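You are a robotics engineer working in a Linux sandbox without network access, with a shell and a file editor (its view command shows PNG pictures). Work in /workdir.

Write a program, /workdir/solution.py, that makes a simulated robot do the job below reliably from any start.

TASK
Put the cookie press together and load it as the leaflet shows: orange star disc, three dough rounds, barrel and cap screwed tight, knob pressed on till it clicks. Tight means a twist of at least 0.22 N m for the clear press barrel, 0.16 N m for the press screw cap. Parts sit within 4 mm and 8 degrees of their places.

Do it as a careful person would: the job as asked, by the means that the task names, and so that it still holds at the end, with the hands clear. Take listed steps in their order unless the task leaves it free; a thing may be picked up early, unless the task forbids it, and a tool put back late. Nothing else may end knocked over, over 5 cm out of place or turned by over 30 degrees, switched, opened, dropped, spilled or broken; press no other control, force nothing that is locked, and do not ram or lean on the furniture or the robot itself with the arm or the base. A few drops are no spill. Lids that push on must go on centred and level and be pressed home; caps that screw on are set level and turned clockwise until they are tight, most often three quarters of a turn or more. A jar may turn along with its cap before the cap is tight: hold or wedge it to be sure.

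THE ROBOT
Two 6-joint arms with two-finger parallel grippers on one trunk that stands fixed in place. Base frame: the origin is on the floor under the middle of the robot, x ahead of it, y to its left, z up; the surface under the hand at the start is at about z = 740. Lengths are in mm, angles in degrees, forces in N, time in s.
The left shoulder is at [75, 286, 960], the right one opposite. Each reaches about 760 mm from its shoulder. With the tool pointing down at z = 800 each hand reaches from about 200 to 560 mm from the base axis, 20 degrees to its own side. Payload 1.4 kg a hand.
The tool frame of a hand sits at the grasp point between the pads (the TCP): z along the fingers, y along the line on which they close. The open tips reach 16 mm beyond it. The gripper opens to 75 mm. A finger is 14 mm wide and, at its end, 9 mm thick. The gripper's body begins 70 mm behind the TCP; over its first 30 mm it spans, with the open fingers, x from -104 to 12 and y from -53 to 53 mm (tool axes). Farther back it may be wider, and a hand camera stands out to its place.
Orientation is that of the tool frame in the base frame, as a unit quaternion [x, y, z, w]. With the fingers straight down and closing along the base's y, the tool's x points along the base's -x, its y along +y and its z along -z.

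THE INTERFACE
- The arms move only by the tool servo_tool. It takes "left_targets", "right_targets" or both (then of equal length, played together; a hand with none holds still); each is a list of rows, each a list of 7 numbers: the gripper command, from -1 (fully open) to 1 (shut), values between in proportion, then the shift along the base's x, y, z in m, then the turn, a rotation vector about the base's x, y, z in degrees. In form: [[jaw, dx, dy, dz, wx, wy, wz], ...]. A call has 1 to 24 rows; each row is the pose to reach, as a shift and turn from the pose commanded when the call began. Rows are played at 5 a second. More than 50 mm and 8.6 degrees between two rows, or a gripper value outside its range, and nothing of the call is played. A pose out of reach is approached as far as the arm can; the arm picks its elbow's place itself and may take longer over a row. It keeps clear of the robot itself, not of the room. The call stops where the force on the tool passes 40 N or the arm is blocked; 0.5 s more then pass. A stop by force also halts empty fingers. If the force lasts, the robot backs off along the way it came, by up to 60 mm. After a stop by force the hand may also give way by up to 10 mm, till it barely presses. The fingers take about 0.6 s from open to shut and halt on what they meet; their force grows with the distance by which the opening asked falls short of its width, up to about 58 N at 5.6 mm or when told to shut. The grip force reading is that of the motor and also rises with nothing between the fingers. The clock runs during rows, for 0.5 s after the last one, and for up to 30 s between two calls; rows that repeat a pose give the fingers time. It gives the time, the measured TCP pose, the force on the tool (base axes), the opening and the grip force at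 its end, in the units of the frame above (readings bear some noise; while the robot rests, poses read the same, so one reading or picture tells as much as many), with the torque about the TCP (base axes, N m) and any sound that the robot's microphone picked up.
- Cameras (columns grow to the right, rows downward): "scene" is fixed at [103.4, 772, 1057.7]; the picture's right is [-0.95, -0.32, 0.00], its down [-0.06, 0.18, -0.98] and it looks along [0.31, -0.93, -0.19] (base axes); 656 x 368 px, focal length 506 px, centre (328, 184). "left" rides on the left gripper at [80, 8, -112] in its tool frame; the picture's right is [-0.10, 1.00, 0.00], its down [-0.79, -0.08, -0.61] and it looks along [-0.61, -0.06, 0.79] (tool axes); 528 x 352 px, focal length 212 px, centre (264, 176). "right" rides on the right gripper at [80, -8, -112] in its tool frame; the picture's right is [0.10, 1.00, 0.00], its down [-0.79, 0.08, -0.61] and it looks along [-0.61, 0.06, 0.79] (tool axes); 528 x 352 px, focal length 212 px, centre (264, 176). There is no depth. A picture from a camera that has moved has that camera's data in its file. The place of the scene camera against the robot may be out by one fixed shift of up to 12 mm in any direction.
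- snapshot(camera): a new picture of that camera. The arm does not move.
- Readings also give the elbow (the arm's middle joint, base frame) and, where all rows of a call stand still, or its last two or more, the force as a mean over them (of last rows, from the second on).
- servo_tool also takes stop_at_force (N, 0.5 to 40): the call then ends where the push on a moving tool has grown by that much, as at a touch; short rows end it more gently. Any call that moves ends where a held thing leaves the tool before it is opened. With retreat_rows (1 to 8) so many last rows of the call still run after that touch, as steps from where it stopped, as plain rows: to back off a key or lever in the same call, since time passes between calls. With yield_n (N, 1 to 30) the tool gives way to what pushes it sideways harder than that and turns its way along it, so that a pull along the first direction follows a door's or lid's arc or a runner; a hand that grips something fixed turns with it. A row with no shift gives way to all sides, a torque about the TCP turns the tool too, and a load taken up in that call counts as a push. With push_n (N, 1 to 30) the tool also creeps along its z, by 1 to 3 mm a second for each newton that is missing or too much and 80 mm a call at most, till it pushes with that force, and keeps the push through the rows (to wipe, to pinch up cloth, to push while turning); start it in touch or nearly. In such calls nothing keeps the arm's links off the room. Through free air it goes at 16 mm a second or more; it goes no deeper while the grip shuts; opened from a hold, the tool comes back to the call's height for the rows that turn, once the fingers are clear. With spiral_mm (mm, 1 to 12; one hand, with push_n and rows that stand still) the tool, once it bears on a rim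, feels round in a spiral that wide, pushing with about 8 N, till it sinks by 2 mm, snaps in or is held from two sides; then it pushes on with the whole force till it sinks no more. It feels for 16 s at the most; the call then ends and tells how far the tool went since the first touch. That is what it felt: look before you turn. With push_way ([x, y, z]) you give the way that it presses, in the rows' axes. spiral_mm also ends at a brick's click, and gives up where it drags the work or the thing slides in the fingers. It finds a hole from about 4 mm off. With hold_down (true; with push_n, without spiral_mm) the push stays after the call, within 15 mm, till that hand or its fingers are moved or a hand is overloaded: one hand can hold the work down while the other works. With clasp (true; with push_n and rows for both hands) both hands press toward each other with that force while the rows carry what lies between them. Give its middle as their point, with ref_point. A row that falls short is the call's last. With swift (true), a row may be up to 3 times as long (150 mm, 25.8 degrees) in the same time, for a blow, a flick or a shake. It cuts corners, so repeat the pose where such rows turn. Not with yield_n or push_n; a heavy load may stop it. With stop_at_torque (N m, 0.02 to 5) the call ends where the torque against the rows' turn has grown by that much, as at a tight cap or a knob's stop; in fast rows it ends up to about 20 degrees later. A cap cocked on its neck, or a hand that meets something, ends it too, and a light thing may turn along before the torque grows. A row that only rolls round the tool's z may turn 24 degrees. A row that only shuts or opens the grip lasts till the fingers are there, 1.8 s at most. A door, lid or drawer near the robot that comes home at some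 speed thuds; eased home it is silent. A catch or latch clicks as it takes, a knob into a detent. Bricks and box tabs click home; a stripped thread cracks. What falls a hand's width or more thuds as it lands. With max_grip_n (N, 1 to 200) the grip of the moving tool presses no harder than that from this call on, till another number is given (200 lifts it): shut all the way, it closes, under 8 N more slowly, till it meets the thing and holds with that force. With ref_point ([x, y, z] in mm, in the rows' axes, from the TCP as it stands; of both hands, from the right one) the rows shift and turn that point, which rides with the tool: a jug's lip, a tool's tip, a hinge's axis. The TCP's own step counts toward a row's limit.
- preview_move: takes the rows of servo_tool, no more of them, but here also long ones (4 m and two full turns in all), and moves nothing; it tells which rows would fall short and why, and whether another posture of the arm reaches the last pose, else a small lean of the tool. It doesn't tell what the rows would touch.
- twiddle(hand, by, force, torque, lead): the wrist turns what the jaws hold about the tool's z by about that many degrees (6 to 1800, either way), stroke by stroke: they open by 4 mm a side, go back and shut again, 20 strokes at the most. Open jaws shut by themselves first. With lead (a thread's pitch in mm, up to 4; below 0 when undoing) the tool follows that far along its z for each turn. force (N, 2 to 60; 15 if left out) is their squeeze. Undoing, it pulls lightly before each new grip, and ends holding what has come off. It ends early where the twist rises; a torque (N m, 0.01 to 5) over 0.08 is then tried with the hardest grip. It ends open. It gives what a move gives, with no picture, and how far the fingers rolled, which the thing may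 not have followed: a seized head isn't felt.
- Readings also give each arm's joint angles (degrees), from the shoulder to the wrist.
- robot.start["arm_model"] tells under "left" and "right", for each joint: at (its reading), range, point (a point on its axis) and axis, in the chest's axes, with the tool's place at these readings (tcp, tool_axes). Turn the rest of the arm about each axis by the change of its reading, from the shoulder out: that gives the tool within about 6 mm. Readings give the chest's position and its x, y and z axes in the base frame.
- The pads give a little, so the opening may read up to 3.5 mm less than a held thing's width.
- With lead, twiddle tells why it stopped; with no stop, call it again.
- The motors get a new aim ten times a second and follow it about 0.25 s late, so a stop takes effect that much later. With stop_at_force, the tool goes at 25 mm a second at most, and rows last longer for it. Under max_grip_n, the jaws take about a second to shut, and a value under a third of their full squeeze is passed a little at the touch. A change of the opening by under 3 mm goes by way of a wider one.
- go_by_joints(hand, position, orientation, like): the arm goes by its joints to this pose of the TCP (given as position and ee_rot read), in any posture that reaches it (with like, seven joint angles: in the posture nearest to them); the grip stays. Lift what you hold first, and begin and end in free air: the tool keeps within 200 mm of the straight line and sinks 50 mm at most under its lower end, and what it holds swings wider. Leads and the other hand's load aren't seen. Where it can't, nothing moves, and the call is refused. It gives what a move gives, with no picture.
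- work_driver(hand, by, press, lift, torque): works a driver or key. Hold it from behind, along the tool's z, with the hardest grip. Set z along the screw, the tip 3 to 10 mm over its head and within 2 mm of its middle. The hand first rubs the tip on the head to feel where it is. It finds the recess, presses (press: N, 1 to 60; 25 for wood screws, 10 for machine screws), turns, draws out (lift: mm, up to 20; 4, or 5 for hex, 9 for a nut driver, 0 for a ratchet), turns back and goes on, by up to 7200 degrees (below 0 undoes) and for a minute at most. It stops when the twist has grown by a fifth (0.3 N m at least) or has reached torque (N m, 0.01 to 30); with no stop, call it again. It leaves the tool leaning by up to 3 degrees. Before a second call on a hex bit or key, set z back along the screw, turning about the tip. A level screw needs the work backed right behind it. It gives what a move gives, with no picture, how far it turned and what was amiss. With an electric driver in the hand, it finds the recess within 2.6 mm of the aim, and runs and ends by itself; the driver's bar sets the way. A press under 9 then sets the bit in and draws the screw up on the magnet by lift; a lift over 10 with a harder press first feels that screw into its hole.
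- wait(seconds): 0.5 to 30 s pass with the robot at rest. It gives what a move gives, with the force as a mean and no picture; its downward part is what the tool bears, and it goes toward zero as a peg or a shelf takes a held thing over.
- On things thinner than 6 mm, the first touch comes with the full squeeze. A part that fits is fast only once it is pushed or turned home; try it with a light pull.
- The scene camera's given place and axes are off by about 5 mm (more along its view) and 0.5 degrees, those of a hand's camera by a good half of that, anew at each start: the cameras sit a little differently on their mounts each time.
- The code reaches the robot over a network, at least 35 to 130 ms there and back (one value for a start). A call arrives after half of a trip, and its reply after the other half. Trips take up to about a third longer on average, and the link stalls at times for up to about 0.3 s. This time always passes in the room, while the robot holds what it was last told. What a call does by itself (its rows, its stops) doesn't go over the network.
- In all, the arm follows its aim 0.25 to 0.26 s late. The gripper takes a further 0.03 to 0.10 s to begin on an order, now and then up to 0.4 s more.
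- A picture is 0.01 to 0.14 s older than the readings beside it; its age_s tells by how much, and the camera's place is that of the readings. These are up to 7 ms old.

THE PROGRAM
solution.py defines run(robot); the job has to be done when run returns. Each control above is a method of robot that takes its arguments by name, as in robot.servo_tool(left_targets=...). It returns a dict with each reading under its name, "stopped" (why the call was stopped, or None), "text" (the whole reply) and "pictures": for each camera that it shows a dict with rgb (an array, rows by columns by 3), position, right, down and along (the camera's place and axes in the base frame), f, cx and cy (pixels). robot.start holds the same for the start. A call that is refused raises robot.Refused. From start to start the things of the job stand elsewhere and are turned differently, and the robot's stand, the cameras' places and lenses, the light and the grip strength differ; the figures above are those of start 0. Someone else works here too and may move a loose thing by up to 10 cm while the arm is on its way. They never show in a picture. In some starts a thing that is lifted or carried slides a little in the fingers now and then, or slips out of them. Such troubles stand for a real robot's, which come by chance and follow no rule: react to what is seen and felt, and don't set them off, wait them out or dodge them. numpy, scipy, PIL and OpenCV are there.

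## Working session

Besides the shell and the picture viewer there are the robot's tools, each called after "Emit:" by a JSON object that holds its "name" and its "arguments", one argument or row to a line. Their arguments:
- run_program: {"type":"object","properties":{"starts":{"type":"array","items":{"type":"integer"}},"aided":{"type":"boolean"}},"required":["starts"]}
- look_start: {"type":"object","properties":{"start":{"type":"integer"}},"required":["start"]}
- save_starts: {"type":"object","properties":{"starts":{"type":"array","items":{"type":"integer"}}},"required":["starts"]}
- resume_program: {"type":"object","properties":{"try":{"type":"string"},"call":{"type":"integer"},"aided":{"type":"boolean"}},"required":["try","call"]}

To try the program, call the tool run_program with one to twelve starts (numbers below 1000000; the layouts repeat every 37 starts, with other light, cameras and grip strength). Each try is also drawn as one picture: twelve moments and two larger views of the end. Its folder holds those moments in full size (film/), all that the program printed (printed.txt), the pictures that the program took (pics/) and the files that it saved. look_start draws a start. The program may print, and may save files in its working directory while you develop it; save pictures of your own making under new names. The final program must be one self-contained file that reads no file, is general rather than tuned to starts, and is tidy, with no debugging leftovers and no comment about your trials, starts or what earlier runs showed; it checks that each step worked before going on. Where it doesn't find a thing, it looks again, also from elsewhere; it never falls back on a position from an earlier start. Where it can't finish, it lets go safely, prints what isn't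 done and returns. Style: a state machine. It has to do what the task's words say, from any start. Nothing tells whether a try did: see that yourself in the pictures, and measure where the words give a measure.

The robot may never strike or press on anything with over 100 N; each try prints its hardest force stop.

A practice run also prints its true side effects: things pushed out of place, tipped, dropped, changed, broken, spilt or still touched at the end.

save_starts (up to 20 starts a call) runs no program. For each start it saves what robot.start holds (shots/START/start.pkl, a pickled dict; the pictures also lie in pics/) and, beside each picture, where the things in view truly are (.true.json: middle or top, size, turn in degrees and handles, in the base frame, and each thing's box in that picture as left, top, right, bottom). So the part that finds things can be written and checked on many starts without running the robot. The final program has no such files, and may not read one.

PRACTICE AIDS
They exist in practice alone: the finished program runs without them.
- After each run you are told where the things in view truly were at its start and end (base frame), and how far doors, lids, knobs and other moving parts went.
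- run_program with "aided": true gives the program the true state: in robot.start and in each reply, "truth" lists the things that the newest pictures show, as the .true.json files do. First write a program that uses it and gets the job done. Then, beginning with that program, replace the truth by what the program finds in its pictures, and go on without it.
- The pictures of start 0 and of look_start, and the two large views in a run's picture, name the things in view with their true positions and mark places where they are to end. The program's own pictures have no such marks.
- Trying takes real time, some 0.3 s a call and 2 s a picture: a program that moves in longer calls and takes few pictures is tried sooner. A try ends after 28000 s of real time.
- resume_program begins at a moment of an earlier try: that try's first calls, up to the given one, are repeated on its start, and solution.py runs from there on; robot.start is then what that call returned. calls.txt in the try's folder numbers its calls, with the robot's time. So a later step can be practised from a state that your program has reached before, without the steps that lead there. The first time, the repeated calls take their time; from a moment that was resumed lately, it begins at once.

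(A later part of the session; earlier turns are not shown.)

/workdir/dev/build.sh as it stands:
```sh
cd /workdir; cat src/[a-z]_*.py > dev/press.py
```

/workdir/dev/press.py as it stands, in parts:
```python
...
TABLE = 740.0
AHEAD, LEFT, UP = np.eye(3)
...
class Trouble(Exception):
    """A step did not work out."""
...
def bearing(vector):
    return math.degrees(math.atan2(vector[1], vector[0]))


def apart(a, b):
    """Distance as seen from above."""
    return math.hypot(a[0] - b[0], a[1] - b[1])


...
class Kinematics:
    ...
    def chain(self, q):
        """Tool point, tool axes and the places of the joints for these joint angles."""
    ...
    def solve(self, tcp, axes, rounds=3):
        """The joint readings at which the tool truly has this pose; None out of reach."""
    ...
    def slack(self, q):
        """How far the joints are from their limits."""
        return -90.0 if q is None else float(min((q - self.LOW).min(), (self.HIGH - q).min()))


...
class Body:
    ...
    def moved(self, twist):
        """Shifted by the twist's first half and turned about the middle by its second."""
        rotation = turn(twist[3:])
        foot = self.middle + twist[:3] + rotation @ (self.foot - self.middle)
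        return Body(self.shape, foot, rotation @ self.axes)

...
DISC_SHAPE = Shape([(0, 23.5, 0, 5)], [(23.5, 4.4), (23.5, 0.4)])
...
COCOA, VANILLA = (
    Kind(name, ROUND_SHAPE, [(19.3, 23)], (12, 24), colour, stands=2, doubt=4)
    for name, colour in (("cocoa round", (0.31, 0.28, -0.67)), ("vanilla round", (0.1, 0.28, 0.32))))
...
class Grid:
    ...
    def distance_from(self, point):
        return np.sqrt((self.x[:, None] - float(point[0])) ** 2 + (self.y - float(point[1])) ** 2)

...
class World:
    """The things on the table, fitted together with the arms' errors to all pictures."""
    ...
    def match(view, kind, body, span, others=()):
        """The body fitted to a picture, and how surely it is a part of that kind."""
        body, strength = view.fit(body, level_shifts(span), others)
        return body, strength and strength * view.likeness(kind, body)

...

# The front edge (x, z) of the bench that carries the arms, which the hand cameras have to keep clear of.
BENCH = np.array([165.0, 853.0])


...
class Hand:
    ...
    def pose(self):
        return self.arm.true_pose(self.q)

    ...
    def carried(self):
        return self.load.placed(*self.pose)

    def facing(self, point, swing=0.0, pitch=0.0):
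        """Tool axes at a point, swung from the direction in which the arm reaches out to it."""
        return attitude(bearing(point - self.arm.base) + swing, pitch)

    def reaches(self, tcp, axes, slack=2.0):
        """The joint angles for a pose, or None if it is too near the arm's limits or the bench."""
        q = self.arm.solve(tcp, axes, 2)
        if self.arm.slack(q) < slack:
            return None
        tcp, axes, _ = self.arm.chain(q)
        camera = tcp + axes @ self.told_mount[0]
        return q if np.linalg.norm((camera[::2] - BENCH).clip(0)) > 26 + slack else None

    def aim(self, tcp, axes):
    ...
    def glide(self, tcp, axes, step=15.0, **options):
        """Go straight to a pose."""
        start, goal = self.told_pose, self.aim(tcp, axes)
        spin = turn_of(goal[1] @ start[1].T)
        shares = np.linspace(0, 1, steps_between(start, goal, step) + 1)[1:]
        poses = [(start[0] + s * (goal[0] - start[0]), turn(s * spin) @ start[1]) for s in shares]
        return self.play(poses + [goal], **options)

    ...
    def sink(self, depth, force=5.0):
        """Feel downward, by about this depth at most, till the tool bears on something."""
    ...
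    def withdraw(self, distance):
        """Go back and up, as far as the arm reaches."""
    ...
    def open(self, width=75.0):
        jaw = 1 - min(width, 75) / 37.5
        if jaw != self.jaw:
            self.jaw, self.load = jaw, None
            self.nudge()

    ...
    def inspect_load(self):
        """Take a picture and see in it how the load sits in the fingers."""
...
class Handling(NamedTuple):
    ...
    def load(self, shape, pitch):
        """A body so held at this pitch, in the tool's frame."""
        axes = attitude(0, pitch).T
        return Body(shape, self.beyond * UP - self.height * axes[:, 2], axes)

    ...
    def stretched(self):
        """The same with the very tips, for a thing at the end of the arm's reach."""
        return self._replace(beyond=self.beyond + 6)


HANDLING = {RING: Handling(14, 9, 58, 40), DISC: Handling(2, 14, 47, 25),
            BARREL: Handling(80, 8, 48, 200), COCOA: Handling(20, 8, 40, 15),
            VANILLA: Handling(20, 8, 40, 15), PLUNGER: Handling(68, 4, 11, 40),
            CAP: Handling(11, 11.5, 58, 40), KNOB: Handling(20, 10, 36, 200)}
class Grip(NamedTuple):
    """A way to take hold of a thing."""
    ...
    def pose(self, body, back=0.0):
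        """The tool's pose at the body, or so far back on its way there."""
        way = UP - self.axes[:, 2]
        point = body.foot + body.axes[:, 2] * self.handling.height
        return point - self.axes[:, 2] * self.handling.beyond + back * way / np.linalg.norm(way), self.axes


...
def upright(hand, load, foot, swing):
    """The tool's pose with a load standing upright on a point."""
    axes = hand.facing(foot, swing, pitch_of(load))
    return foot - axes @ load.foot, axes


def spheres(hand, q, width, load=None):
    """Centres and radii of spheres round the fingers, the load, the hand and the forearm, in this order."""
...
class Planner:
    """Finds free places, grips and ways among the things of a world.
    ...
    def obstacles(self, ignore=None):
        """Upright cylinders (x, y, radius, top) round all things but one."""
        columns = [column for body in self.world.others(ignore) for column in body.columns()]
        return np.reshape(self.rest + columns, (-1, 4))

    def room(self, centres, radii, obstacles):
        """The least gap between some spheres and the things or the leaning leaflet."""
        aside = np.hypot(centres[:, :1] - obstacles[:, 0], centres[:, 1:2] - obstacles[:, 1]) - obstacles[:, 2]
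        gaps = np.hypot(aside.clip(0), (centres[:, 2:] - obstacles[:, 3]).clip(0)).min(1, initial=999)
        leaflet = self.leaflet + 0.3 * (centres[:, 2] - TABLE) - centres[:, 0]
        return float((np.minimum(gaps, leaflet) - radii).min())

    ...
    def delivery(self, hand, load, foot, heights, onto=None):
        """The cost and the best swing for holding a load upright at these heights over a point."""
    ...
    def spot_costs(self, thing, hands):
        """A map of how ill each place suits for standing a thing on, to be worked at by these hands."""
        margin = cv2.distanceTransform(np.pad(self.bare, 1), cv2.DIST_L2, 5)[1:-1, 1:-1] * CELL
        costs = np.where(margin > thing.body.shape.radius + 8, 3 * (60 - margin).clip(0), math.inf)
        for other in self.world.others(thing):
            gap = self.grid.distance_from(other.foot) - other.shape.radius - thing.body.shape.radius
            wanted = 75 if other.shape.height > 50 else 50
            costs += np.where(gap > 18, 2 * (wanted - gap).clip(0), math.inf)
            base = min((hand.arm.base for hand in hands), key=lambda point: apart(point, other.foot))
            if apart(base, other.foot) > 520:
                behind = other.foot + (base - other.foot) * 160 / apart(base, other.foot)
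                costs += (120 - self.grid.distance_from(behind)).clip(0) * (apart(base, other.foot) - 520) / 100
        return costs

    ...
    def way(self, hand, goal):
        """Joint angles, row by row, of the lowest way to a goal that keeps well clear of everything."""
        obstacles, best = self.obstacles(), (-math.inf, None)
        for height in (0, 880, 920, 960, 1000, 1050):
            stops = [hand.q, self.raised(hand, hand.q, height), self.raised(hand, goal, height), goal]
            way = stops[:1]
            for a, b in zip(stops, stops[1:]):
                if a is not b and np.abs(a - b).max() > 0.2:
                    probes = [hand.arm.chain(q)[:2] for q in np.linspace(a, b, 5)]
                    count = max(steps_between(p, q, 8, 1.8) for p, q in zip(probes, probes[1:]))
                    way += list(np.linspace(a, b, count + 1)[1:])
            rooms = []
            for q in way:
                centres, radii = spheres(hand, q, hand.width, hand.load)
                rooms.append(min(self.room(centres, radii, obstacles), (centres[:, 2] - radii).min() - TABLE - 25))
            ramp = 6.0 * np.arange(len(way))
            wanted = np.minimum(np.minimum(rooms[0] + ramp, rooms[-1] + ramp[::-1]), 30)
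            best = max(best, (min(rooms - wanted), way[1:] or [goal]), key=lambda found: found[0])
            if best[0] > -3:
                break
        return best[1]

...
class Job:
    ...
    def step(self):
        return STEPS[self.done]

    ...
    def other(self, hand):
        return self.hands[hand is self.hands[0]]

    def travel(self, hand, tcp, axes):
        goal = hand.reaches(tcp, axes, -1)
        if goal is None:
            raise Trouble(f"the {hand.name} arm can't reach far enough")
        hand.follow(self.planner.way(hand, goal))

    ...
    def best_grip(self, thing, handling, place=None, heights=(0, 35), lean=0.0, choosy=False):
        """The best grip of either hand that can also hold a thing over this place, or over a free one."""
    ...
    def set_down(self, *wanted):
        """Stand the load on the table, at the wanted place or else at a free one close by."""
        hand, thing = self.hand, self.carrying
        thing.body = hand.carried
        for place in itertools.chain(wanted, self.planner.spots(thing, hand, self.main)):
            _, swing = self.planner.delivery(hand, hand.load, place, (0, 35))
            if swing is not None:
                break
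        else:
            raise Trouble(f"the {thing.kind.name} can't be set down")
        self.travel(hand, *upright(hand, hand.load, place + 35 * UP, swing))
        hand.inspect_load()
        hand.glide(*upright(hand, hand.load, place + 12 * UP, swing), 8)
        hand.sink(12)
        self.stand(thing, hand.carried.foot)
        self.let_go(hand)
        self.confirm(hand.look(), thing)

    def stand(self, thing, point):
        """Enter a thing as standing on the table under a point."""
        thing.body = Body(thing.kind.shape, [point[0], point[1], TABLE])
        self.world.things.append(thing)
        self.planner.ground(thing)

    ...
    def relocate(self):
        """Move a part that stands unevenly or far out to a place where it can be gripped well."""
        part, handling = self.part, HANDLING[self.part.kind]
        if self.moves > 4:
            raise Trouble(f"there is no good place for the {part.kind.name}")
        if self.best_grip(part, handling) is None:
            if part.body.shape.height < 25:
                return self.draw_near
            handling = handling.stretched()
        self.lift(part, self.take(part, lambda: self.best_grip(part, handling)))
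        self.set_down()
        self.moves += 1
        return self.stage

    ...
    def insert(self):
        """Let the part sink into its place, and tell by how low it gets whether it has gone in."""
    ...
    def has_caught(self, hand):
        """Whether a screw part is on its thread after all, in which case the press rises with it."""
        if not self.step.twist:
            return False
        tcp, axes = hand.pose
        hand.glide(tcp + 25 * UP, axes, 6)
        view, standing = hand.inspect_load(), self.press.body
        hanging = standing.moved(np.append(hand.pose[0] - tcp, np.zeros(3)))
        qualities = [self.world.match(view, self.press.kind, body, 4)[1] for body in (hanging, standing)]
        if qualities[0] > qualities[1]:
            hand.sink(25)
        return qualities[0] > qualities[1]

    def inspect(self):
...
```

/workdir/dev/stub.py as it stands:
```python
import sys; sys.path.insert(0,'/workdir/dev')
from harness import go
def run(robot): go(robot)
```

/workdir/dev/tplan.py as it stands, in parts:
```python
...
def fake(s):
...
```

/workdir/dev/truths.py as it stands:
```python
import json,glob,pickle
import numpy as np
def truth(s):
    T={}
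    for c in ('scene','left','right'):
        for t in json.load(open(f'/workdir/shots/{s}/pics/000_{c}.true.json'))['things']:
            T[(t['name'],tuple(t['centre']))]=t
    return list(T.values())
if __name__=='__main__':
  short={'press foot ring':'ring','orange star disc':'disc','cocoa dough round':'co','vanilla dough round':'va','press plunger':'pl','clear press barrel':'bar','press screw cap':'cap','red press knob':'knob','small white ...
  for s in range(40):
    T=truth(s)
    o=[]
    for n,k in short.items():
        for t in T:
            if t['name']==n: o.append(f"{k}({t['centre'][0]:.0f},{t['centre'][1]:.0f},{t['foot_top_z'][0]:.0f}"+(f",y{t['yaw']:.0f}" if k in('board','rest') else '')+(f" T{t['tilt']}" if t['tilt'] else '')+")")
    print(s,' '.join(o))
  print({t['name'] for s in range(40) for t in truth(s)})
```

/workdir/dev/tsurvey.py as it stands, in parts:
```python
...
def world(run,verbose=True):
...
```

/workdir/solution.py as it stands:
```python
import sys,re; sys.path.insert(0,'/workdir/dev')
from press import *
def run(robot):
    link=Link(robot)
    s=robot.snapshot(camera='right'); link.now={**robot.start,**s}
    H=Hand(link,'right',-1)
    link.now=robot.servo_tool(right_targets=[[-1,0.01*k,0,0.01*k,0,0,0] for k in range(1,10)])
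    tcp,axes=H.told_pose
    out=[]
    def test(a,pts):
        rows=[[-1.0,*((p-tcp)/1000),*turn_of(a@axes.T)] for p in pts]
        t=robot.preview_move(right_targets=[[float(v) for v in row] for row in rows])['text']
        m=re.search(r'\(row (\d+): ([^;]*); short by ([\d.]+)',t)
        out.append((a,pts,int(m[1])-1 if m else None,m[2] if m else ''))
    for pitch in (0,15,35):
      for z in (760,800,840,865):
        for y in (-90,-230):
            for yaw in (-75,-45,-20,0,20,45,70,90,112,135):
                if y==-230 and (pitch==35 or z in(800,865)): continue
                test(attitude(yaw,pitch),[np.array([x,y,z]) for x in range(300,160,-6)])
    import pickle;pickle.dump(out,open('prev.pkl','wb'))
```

```bash
cd /workdir; python3 - <<'E'
import sys; sys.path.insert(0,'dev'); from ed import *
sub(E_,"""# The front edge (x, z) of the bench that carries the arms, which the hand cameras have to keep clear of.
BENCH = np.array([165.0, 853.0])
""","""# The front edge (x, z) of the bench that carries the arms, and points in the hand that keep 26 mm off it.
BENCH = np.array([165.0, 853.0])
HULL = np.array([(80, 0, -112)] + [(x, y, z) for x, z in ((-88, -56), (-4, -70), (-36, -4), (-4, -4))
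                                   for y in (-40, 40)], float)
""")
sub(E_,"""    def reaches(self, tcp, axes, slack=2.0):
        \"\"\"The joint angles for a pose, or None if it is too near the arm's limits or the bench.\"\"\"
        q = self.arm.solve(tcp, axes, 2)
        if self.arm.slack(q) < slack:
            return None
        tcp, axes, _ = self.arm.chain(q)
        camera = tcp + axes @ self.told_mount[0]
        return q if np.linalg.norm((camera[::2] - BENCH).clip(0)) > 26 + slack else None
""","""    def off_bench(self, q):
        \"\"\"How much closer the hand could get to the bench.\"\"\"
        tcp, axes, _ = self.arm.chain(q)
        return float(np.hypot(*((tcp + HULL @ axes.T)[:, ::2] - BENCH).clip(0).T).min()) - 26

    def reaches(self, tcp, axes, slack=2.0):
        \"\"\"The joint angles for a pose, or None if it is too near the arm's limits or the bench.\"\"\"
        q = self.arm.solve(tcp, axes, 2)
        return q if self.arm.slack(q) >= slack and self.off_bench(q) > slack else None
""")
sub(F,"""                rooms.append(min(self.room(centres, radii, obstacles), (centres[:, 2] - radii).min() - TABLE - 25))
""","""                rooms.append(min(self.room(centres, radii, obstacles), (centres[:, 2] - radii).min() - TABLE - 25,
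                                 hand.off_bench(q) + 30))
""")
sub(G,"""            _, swing = self.planner.delivery(hand, hand.load, place, (0, 35))
            if swing is not None:
                break
        else:
            raise Trouble(f"the {thing.kind.name} can't be set down")
        self.travel(hand, *upright(hand, hand.load, place + 35 * UP, swing))
        hand.inspect_load()
        hand.glide(*upright(hand, hand.load, place + 12 * UP, swing), 8)
        hand.sink(12)
        self.stand(thing, hand.carried.foot)
""","""            _, swing = self.planner.delivery(hand, hand.load, place, (0, 35))
            if swing is not None:
                self.travel(hand, *upright(hand, hand.load, place + 35 * UP, swing))
                hand.inspect_load()
                hand.glide(*upright(hand, hand.load, place + 12 * UP, swing), 8, stop_at_force=15)
                hand.sink(12)
                if hand.carried.foot[2] < TABLE + 10:
                    break
                hand.withdraw(Planner.HOVER)
        else:
            raise Trouble(f"the {thing.kind.name} can't be set down")
        self.stand(thing, hand.carried.foot)
""")
sub(G,"""        tcp, axes = hand.pose
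        hand.glide(tcp + 25 * UP, axes, 6)
        view, standing = hand.inspect_load(), self.press.body
        hanging = standing.moved(np.append(hand.pose[0] - tcp, np.zeros(3)))
        qualities = [self.world.match(view, self.press.kind, body, 4)[1] for body in (hanging, standing)]
        if qualities[0] > qualities[1]:
            hand.sink(25)
        return qualities[0] > qualities[1]
""","""        tcp, axes = hand.pose
        for _ in range(2):
            hand.glide(tcp + 32 * UP, axes, 6)
        body, quality = self.world.match(hand.inspect_load(), self.press.kind, self.press.body, 7)
        if quality > World.SURE and apart(body.foot, self.press.body.foot) < 5:
            return False
        hand.sink(32)
        return abs(hand.carried.foot[2] - TABLE - self.step.release) < 4
""")
E
sh dev/build.sh; cd dev; (python3 tplan2.py $(seq 0 2 36) > ../tmp/pa.txt 2>&1 &  python3 tplan2.py $(seq 1 2 35) > ../tmp/pb.txt 2>&1; wait); cat ../tmp/pa.txt ../tmp/pb.txt | cut -c1-170 | head -60
```

```text
0 l398/359 ora:r20(c16)
2 r425/514 ora:l20(c16) >bar:l45e41 >bar:l35 bar:l35 coc:r15e41 >plu:l55 >CAP!! CAP!!
4 l364/360 ora:r20(c28) >COCOA ROUND!! COCOA ROUND!!
6 l400/436 ora:r20(c18)
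8 l418/449 ora:l20(c17)
10 l362/566 ora:l20(c16) >bar:r40 >van:r0 >coc:r0 >plu:r35 >cap:r25 kno:l25e38
12 l339/429 ora:l20(c16) bar:l0e41 >van:l35
14 l400/521 ora:l20(c18) >bar:l45 >cap:r35
16 r289/464 ora:l20(c16) kno:r15e41
18 l353/618 ora:l20(c18) bar:l20e41 >van:l40 >plu:r30 >cap:r0
20 r346/550 ora:r20(c16) >plu:l45 >cap:r35 >kno:l25
22 l320/575 ora:l20(c16) >coc:r35 >cap:l30 >kno:r40
24 r375/441 ora:l20(c18) >van:l35 >kno:r35
26 l418/453 ora:r20(c16)
28 l400/512 ora:l20(c16)
30 l349/415 ora:r20(c16)
32 r360/452 ora:r20(c16) >kno:l30
34 r345/524 ora:r20(c18)
36 l339/509 ora:l20(c16)
1 r373/459 ora:r20(c16)
3 l355/603 ora:l20(c16) >bar:r25 >coc:r0 >van:r45 >coc:r0 >cap:r30 >kno:l50
5 r399/462 ora:r20(c16) cap:r20e41
7 l388/351 ora:r20(c16)
9 l393/543 rin:r40 ora:l20(c17) >cap:r30
11 r332/547 ora:r20(c16) >coc:r40 >kno:l35
13 r398/530 ora:l35(c20) >cap:r45 >kno:l40
15 r389/440 ora:r20(c28) >VANILLA ROUND!! VANILLA ROUND!! kno:r0(c26)
17 r308/430 ora:r20(c16)
19 l362/498 ora:l20(c16) >cap:r40
21 r376/459 ora:l20(c16)
23 r318/437 ora:r20(c18)
25 r382/501 ora:r20(c16) van:r15e41 >plu:r30 >kno:l35
27 l331/473 ora:l20(c16) plu:r25e41
29 r331/597 ora:r20(c17) >kno:l0
31 r399/329 ora:r20(c28)
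33 r418/493 ora:r20(c16) >van:r35 cap:r25(c22)e35
35 l351/496 ora:l20(c16)
```

```bash
cd /workdir; cat dev/tplan2.py; cat > tmp/p15.py <<'E'
import sys,pickle; sys.path.insert(0,'/workdir/dev')
from press import *
np.set_printoptions(precision=1,suppress=True,linewidth=200)
J=pickle.load(open('runs/047_start15/job_94.pkl','rb'))
t=[t for t in J.world.things if t.kind is VANILLA][0];print(t.body.foot)
ob=J.planner.obstacles(t)
for h in J.hands:
  for pitch in (0,5,10,20):
    o=[]
    for sw in sorted(J.planner.SWINGS):
        g=Grip(h,h.facing(t.body.foot,sw,pitch),HANDLING[VANILLA]);poses=[g.pose(t.body,b) for b in(0,50,25)]
        qs=[h.arm.solve(*p,2) for p in poses]
        if min(h.arm.slack(q) for q in qs)<2: continue
        ob_=min(h.off_bench(q) for q in qs)
        rm=min(J.planner.room(*spheres(h,q,64),ob) for q in qs)
        if ob_>-15: o.append(f"{bearing([g.axes[1,1],-g.axes[0,1]]):.0f}:b{ob_:.0f}r{rm:.0f}")
    print(h.name,pitch,*o)
E
python3 tmp/p15.py
```

```text
from tplan import *
for s in map(int,sys.argv[1:]):
    t0=time.time();J=fake(s);P=J.planner;o=[]
    try: place,J.main=P.site(J.press,J.hands)
    except Trouble as e: print(s,e);continue
    mv=apart(place,J.press.body.foot);o.append(f"{J.main.name[0]}{apart(place,J.main.arm.base):.0f}/{apart(place,J.other(J.main).arm.base):.0f}")
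    def tell(t,g,pre=''):
        if g is None: o.append(pre+t.kind.name.upper()+'!!');return
        J.hand=g.hand;p=np.degrees(np.arccos(-g.axes[2,2]));c=P.strain(g.hand,[g.pose(t.body,b) for b in(0,25,50)],g.handling.opening,P.obstacles(t),16);e=min(g.hand.reaches(*g.pose(t.body,b))[2] for b in(0,50))
        if p>26+20*(t.kind is DISC) or c>12 or e<42 or pre: o.append(f"{pre}{t.kind.name[:3]}:{g.hand.name[0]}{p:.0f}"+(f"(c{c:.0f})" if c>12 else '')+(f"e{e:.0f}" if e<42 else ''))
    if mv>5: tell(J.press,J.best_grip(J.press,HANDLING[RING],place))
    J.press.body=Body(RING.shape,place)
    for k,st in list(enumerate(STEPS))[:int(__import__("os").environ.get("K",9))]:
        J.done=k;J.moves=0;J.part=t=min([t for t in J.world.things if t.kind is st.kind],key=lambda t:apart(t.body.foot,place));J.before=J.press.kind
        for _ in range(4):
            g=J.press_grip()
            if g: break
            H=HANDLING[t.kind];g=J.best_grip(t,H) or (J.best_grip(t,H.stretched()) if t.body.shape.height>25 else None);tell(t,g,'>')
            if not g: break
            t.body=Body(t.body.shape,next(P.spots(t,g.hand,J.main)));J.moves+=1
        tell(t,g)
        if g:
            L=g.handling.load(t.kind.shape,np.degrees(np.arccos(-g.axes[2,2]))-st.lean);c,sw=P.delivery(g.hand,L,place,(st.release,st.mouth+st.gap),J.press)
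            if c>15: o.append(f'{t.kind.name[:3]}-d{c:.0f}')
        J.world.things.remove(t);J.restack(st.seat)
        if st.twist:
            h=J.main;g=J.screwing_grip();h.load=g.handling.load(J.press.kind.shape,0)
            c=P.strain(h,[upright(h,h.load,place+z*UP,sw) for sw,z in((110,0),(110,50),(0,0),(-110,0),(-110,50))],75,P.obstacles(J.press),16)
            if c>10: o.append(f'screw{c:.0f}')
            J.world.things.remove(J.press);setpose(J,h,h.reaches(*g.pose(J.press.body)))
            try: m,p=P.meeting(h,J.other(h))
            except Trouble: o.append('MEET!!')
            J.world.things.append(J.press);h.load=None
    print(s,*o,flush=True)
[193.1 -81.  739.5]
left 0 -26:b-7r-3 -11:b-1r-3 4:b-1r-1 19:b-3r-1 34:b-13r6
left 5 -26:b-13r4 -11:b-8r4 4:b-8r4 19:b-10r5
left 10
left 20
right 0 -31:b-11r-3 -16:b-1r-2 -1:b1r-0 14:b-0r-2 29:b-10r3
right 5 -16:b-8r4 -1:b-6r5 14:b-7r5
right 10 -1:b-13r11 14:b-15r10
right 20
```

```bash
cd /workdir; python3 - <<'E'
import sys; sys.path.insert(0,'dev'); from ed import *
sub(E_,"""[(80, 0, -112)] + [(x, y, z) for x, z in ((-88, -56), (-4, -70), (-36, -4), (-4, -4))""","""[(80, 0, -120)] + [(x, y, z) for x, z in ((-88, -56), (-4, -70), (-36, -4), (-12, -4))""")
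sub(G,"""        if self.best_grip(part, handling) is None:
            if part.body.shape.height < 25:
                return self.draw_near
            handling = handling.stretched()
""","""        if self.best_grip(part, handling) is None and part.body.shape.height > 20:
            handling = handling.stretched()
        if self.best_grip(part, handling) is None and part.body.shape.height < 25:
            return self.draw_near
""")
sub('dev/tplan2.py',"t.body.shape.height>25","t.body.shape.height>20")
E
sh dev/build.sh; python3 tmp/p15.py; cd dev; python3 tplan2.py 4 15 31 10 18 3
```

```text
[193.1 -81.  739.5]
left 0 -26:b-7r-3 -11:b4r-3 4:b7r-1 19:b-3r-1 34:b-13r6
left 5 -26:b-13r4 -11:b-3r4 4:b0r4 19:b-10r5
left 10 -11:b-10r11 4:b-8r10
left 20
right 0 -31:b-11r-3 -16:b-1r-2 -1:b9r-0 14:b0r-2 29:b-10r3
right 5 -16:b-8r4 -1:b2r5 14:b-7r5
right 10 -1:b-5r11 14:b-14r10
right 20
4 l364/360 ora:r20(c28) >COCOA ROUND!! COCOA ROUND!!
15 r389/440 ora:r20(c28) >van:r5(c44) kno:r0(c26)
31 r399/329 ora:r20(c28)
10 l362/566 ora:l20(c16) >bar:r40 >van:r0 >coc:r0 >plu:r35 >cap:r25 kno:l25e38
18 l353/618 ora:l20(c18) bar:l20e41 >van:l40 >plu:r30 >cap:r0
3 l355/603 ora:l20(c16) >bar:r25 >coc:r0 >van:r45 >coc:r0 >cap:r30 >kno:l50
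```

```bash
cd /workdir; cat dev/tplan.py | head -40; cat > tmp/p4.py <<'E'
import sys,pickle; sys.path.insert(0,'/workdir/dev')
import os; os.chdir('/workdir/dev')
from tplan import *
np.set_printoptions(precision=1,suppress=True,linewidth=200)
J=fake(4)
for t in J.world.things: print(t.kind.name,t.body.foot)
t=min([t for t in J.world.things if t.kind is COCOA],key=lambda t:t.body.foot[0])
ob=J.planner.obstacles(t)
for H in (HANDLING[COCOA],HANDLING[COCOA].stretched()):
 for h in J.hands:
  for pitch in (0,5,10):
    o=[]
    for sw in sorted(J.planner.SWINGS):
        g=Grip(h,h.facing(t.body.foot,sw,pitch),H);poses=[g.pose(t.body,b) for b in(0,50,25)]
        qs=[h.arm.solve(*p,2) for p in poses]
        if min(h.arm.slack(q) for q in qs)<2: continue
        ob_=min(h.off_bench(q) for q in qs)
        rm=min(J.planner.room(*spheres(h,q,64),ob) for q in qs)
        if ob_>-15: o.append(f"{bearing([g.axes[1,1],-g.axes[0,1]]):.0f}:b{ob_:.0f}r{rm:.0f}")
    print(h.name,pitch,*o)
E
python3 tmp/p4.py
```

```text
"""offline: plan all layouts from the truth"""
import sys,time; sys.path.insert(0,'/workdir/dev')
from press import *
from truths import truth
import pickle
N={'orange star disc':DISC,'blue clover disc':BLUE,'yellow flower disc':YELLOW,'cocoa dough round':COCOA,'vanilla dough round':VANILLA,'red press knob':KNOB,'press screw cap':CAP,'press foot ring':RING,'press plunger':PLUNGER,'clear press barrel':BARREL}
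class Rb: Refused=Exception
def setpose(J,h,q):
    p,R,_=h.arm.chain(q);J.link.now[h.name+'_position']=p;J.link.now[h.name+'_ee_rot']=Rotation.from_matrix(R).as_quat()
def fake(s):
    rb=Rb();rb.start=pickle.load(open(f'/workdir/shots/{s}/start.pkl','rb'));J=Job(rb);T=truth(s);P=J.planner;g=P.grid
    for t in sorted(T,key=lambda t:'orange' not in t['name']):
        if t['name'] in N: J.world.things.append(Thing(N[t['name']],Body(N[t['name']].shape,[*t['centre'][:2],max(740,t['foot_top_z'][0])])))
    F=np.array([t.body.foot for t in J.world.things]);edge=max(F[:,0].max()+50-430,min(F[:,0].min()-25,380))
    bare=((g.x[:,None]>edge)&(g.x[:,None]<edge+430)&(g.y>F[:,1].min()-30)).astype(np.uint8)
    for t in T:
        if 'size' in t and t['name'] not in N:
            a=np.radians(t['yaw']);dx=g.x[:,None]-t['centre'][0];dy=g.y-t['centre'][1]
            bare[(abs(dx*np.cos(a)+dy*np.sin(a))<t['size'][0]/2)&(abs(-dx*np.sin(a)+dy*np.cos(a))<t['size'][1]/2)]=0
    D=[t.body.foot for t in J.world.things if t.kind in(DISC,BLUE,YELLOW)];al=max((a-b for a in D for b in D),key=np.linalg.norm);al=al/np.linalg.norm(al) if al.any() else AHEAD
    P.rest=[(*(D[0]+k*al)[:2],32,750) for k in range(-90,91,15)]
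    for r in P.rest: bare[g.distance_from(r)<30]=0
    P.bare=bare;P.leaflet=edge+430;J.press=next(t for t in J.world.things if t.kind is RING)
    return J
if __name__=='__main__':
  for s in map(int,sys.argv[1:]):
    t0=time.time();J=fake(s);P=J.planner;o=[]
    try: place,J.main=P.site(J.press,J.hands)
    except Trouble as e: print(s,e);continue
    mv=apart(place,J.press.body.foot);o.append(f"{J.main.name[0]}({place[0]:.0f},{place[1]:.0f}) mv{mv:.0f} r{apart(place,J.main.arm.base):.0f}/{apart(place,J.other(J.main).arm.base):.0f}")
    def grip(t,H):
        try:
            g=J.best_grip(t,HANDLING[t.kind],place,H);z=g.axes[:,2]
            room=P.room_at(g.hand,[g.pose(t.body,b) for b in(0,25,50)],g.handling.opening,P.obstacles(t))
            o.append(f"{t.kind.name[:3]}:{g.hand.name[0]}{np.degrees(np.arccos(-z[2])):.0f}"+(f"({room:.0f})" if room<10 else ''))
        except Trouble: o.append(t.kind.name.upper()+'!!')
    if mv>5: grip(J.press,(0,35))
    J.press.body=Body(RING.shape,place)
    for k,st in enumerate(STEPS):
        J.done=k;t=min([t for t in J.world.things if t.kind is st.kind],key=lambda t:apart(t.body.foot,place));grip(t,(st.release,st.mouth+30))
orange disc [299.  96. 758.]
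ring [ 505. -165.  740.]
cocoa round [461. -71. 740.]
vanilla round [ 309. -210.  740.]
cocoa round [214. -50. 740.]
plunger [361. -13. 740.]
barrel [363. 198. 740.]
cap [515.  47. 740.]
knob [505. 168. 740.]
blue disc [379. 101. 758.]
yellow disc [219.  90. 758.]
left 0 -66:b-11r88 -51:b-5r78 -36:b3r58 -21:b12r42 -6:b12r37 9:b12r43 24:b12r43 39:b2r37
left 5 -66:b-14r88 -51:b-9r80 -36:b-2r62 -21:b4r49 -6:b4r46 9:b4r53 24:b5r52 39:b-3r46
left 10 -51:b-13r80 -36:b-7r66 -21:b-5r57 -6:b-4r57 9:b-4r63 24:b-4r63 39:b-9r56
right 0 -47:b-2r74 -32:b6r52 -17:b11r39 -2:b10r39 13:b10r45 28:b9r39 43:b-1r38 58:b-8r50 73:b-13r68
right 5 -47:b-7r74 -32:b1r57 -17:b3r47 -2:b3r48 13:b3r54 28:b3r49 43:b-5r46 58:b-11r55
right 10 -47:b-12r76 -32:b-5r62 -17:b-5r55 -2:b-5r59 13:b-6r64 28:b-6r59 43:b-10r55 58:b-15r61
left 0 -66:b-11r89 -51:b-5r80 -36:b3r60 -21:b13r43 -6:b18r39 9:b18r45 24:b12r45 39:b2r39
left 5 -66:b-14r88 -51:b-9r81 -36:b-2r64 -21:b6r51 -6:b10r49 9:b10r56 24:b5r55 39:b-4r49
left 10 -51:b-14r80 -36:b-8r68 -21:b-0r60 -6:b2r60 9:b2r66 24:b-2r66 39:b-10r59
right 0 -47:b-2r75 -32:b6r54 -17:b16r41 -2:b16r41 13:b16r46 28:b9r41 43:b-1r40 58:b-8r52 73:b-13r73
right 5 -47:b-7r76 -32:b0r59 -17:b9r49 -2:b9r51 13:b9r57 28:b2r52 43:b-6r49 58:b-12r58
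right 10 -47:b-13r78 -32:b-6r65 -17:b1r59 -2:b0r62 13:b0r68 28:b-4r63 43:b-11r59
```

```bash
cd /workdir; python3 - <<'E'
import sys; sys.path.insert(0,'dev'); from ed import *
sub(F,"""        \"\"\"A map of how ill each place suits for standing a thing on, to be worked at by these hands.\"\"\"
""","""        \"\"\"A map of how ill each place suits for standing a thing on, to be worked at by these hands.

        The hands need room on the near side of far things, and on the far side of those by the bench.
        \"\"\"
""")
sub(F,"""            if apart(base, other.foot) > 520:
""","""            if other.foot[0] < BENCH[0] + 80 and other.shape is not DISC_SHAPE:
                costs += 3 * (130 - self.grid.distance_from(other.foot + 50 * AHEAD)).clip(0)
            if apart(base, other.foot) > 520:
""")
E
sh dev/build.sh; cd dev; (python3 tplan2.py $(seq 0 2 36) > ../tmp/pa2.txt 2>&1 &  python3 tplan2.py $(seq 1 2 35) > ../tmp/pb2.txt 2>&1; wait); cat ../tmp/pa.txt ../tmp/pb.txt > ../tmp/p1.txt;  cat ../tmp/pa2.txt ../tmp/pb2.txt | diff ../tmp/p1.txt - | grep "^>"
```

```text
> 4 r423/619 ora:r20(c28) >bar:l0 bar:r15e42 >kno:l0
> 26 l420/454 ora:r20(c16)
> 36 l408/549 ora:l20(c16) >plu:r25 >cap:r0
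> 7 l348/365 ora:r20(c16)
> 15 l271/498 ora:l20(c28) coc-d19 >van:l5(c47)
```

```bash
cd /workdir; cp dev/stub.py solution.py
```

```text
(no output)
```

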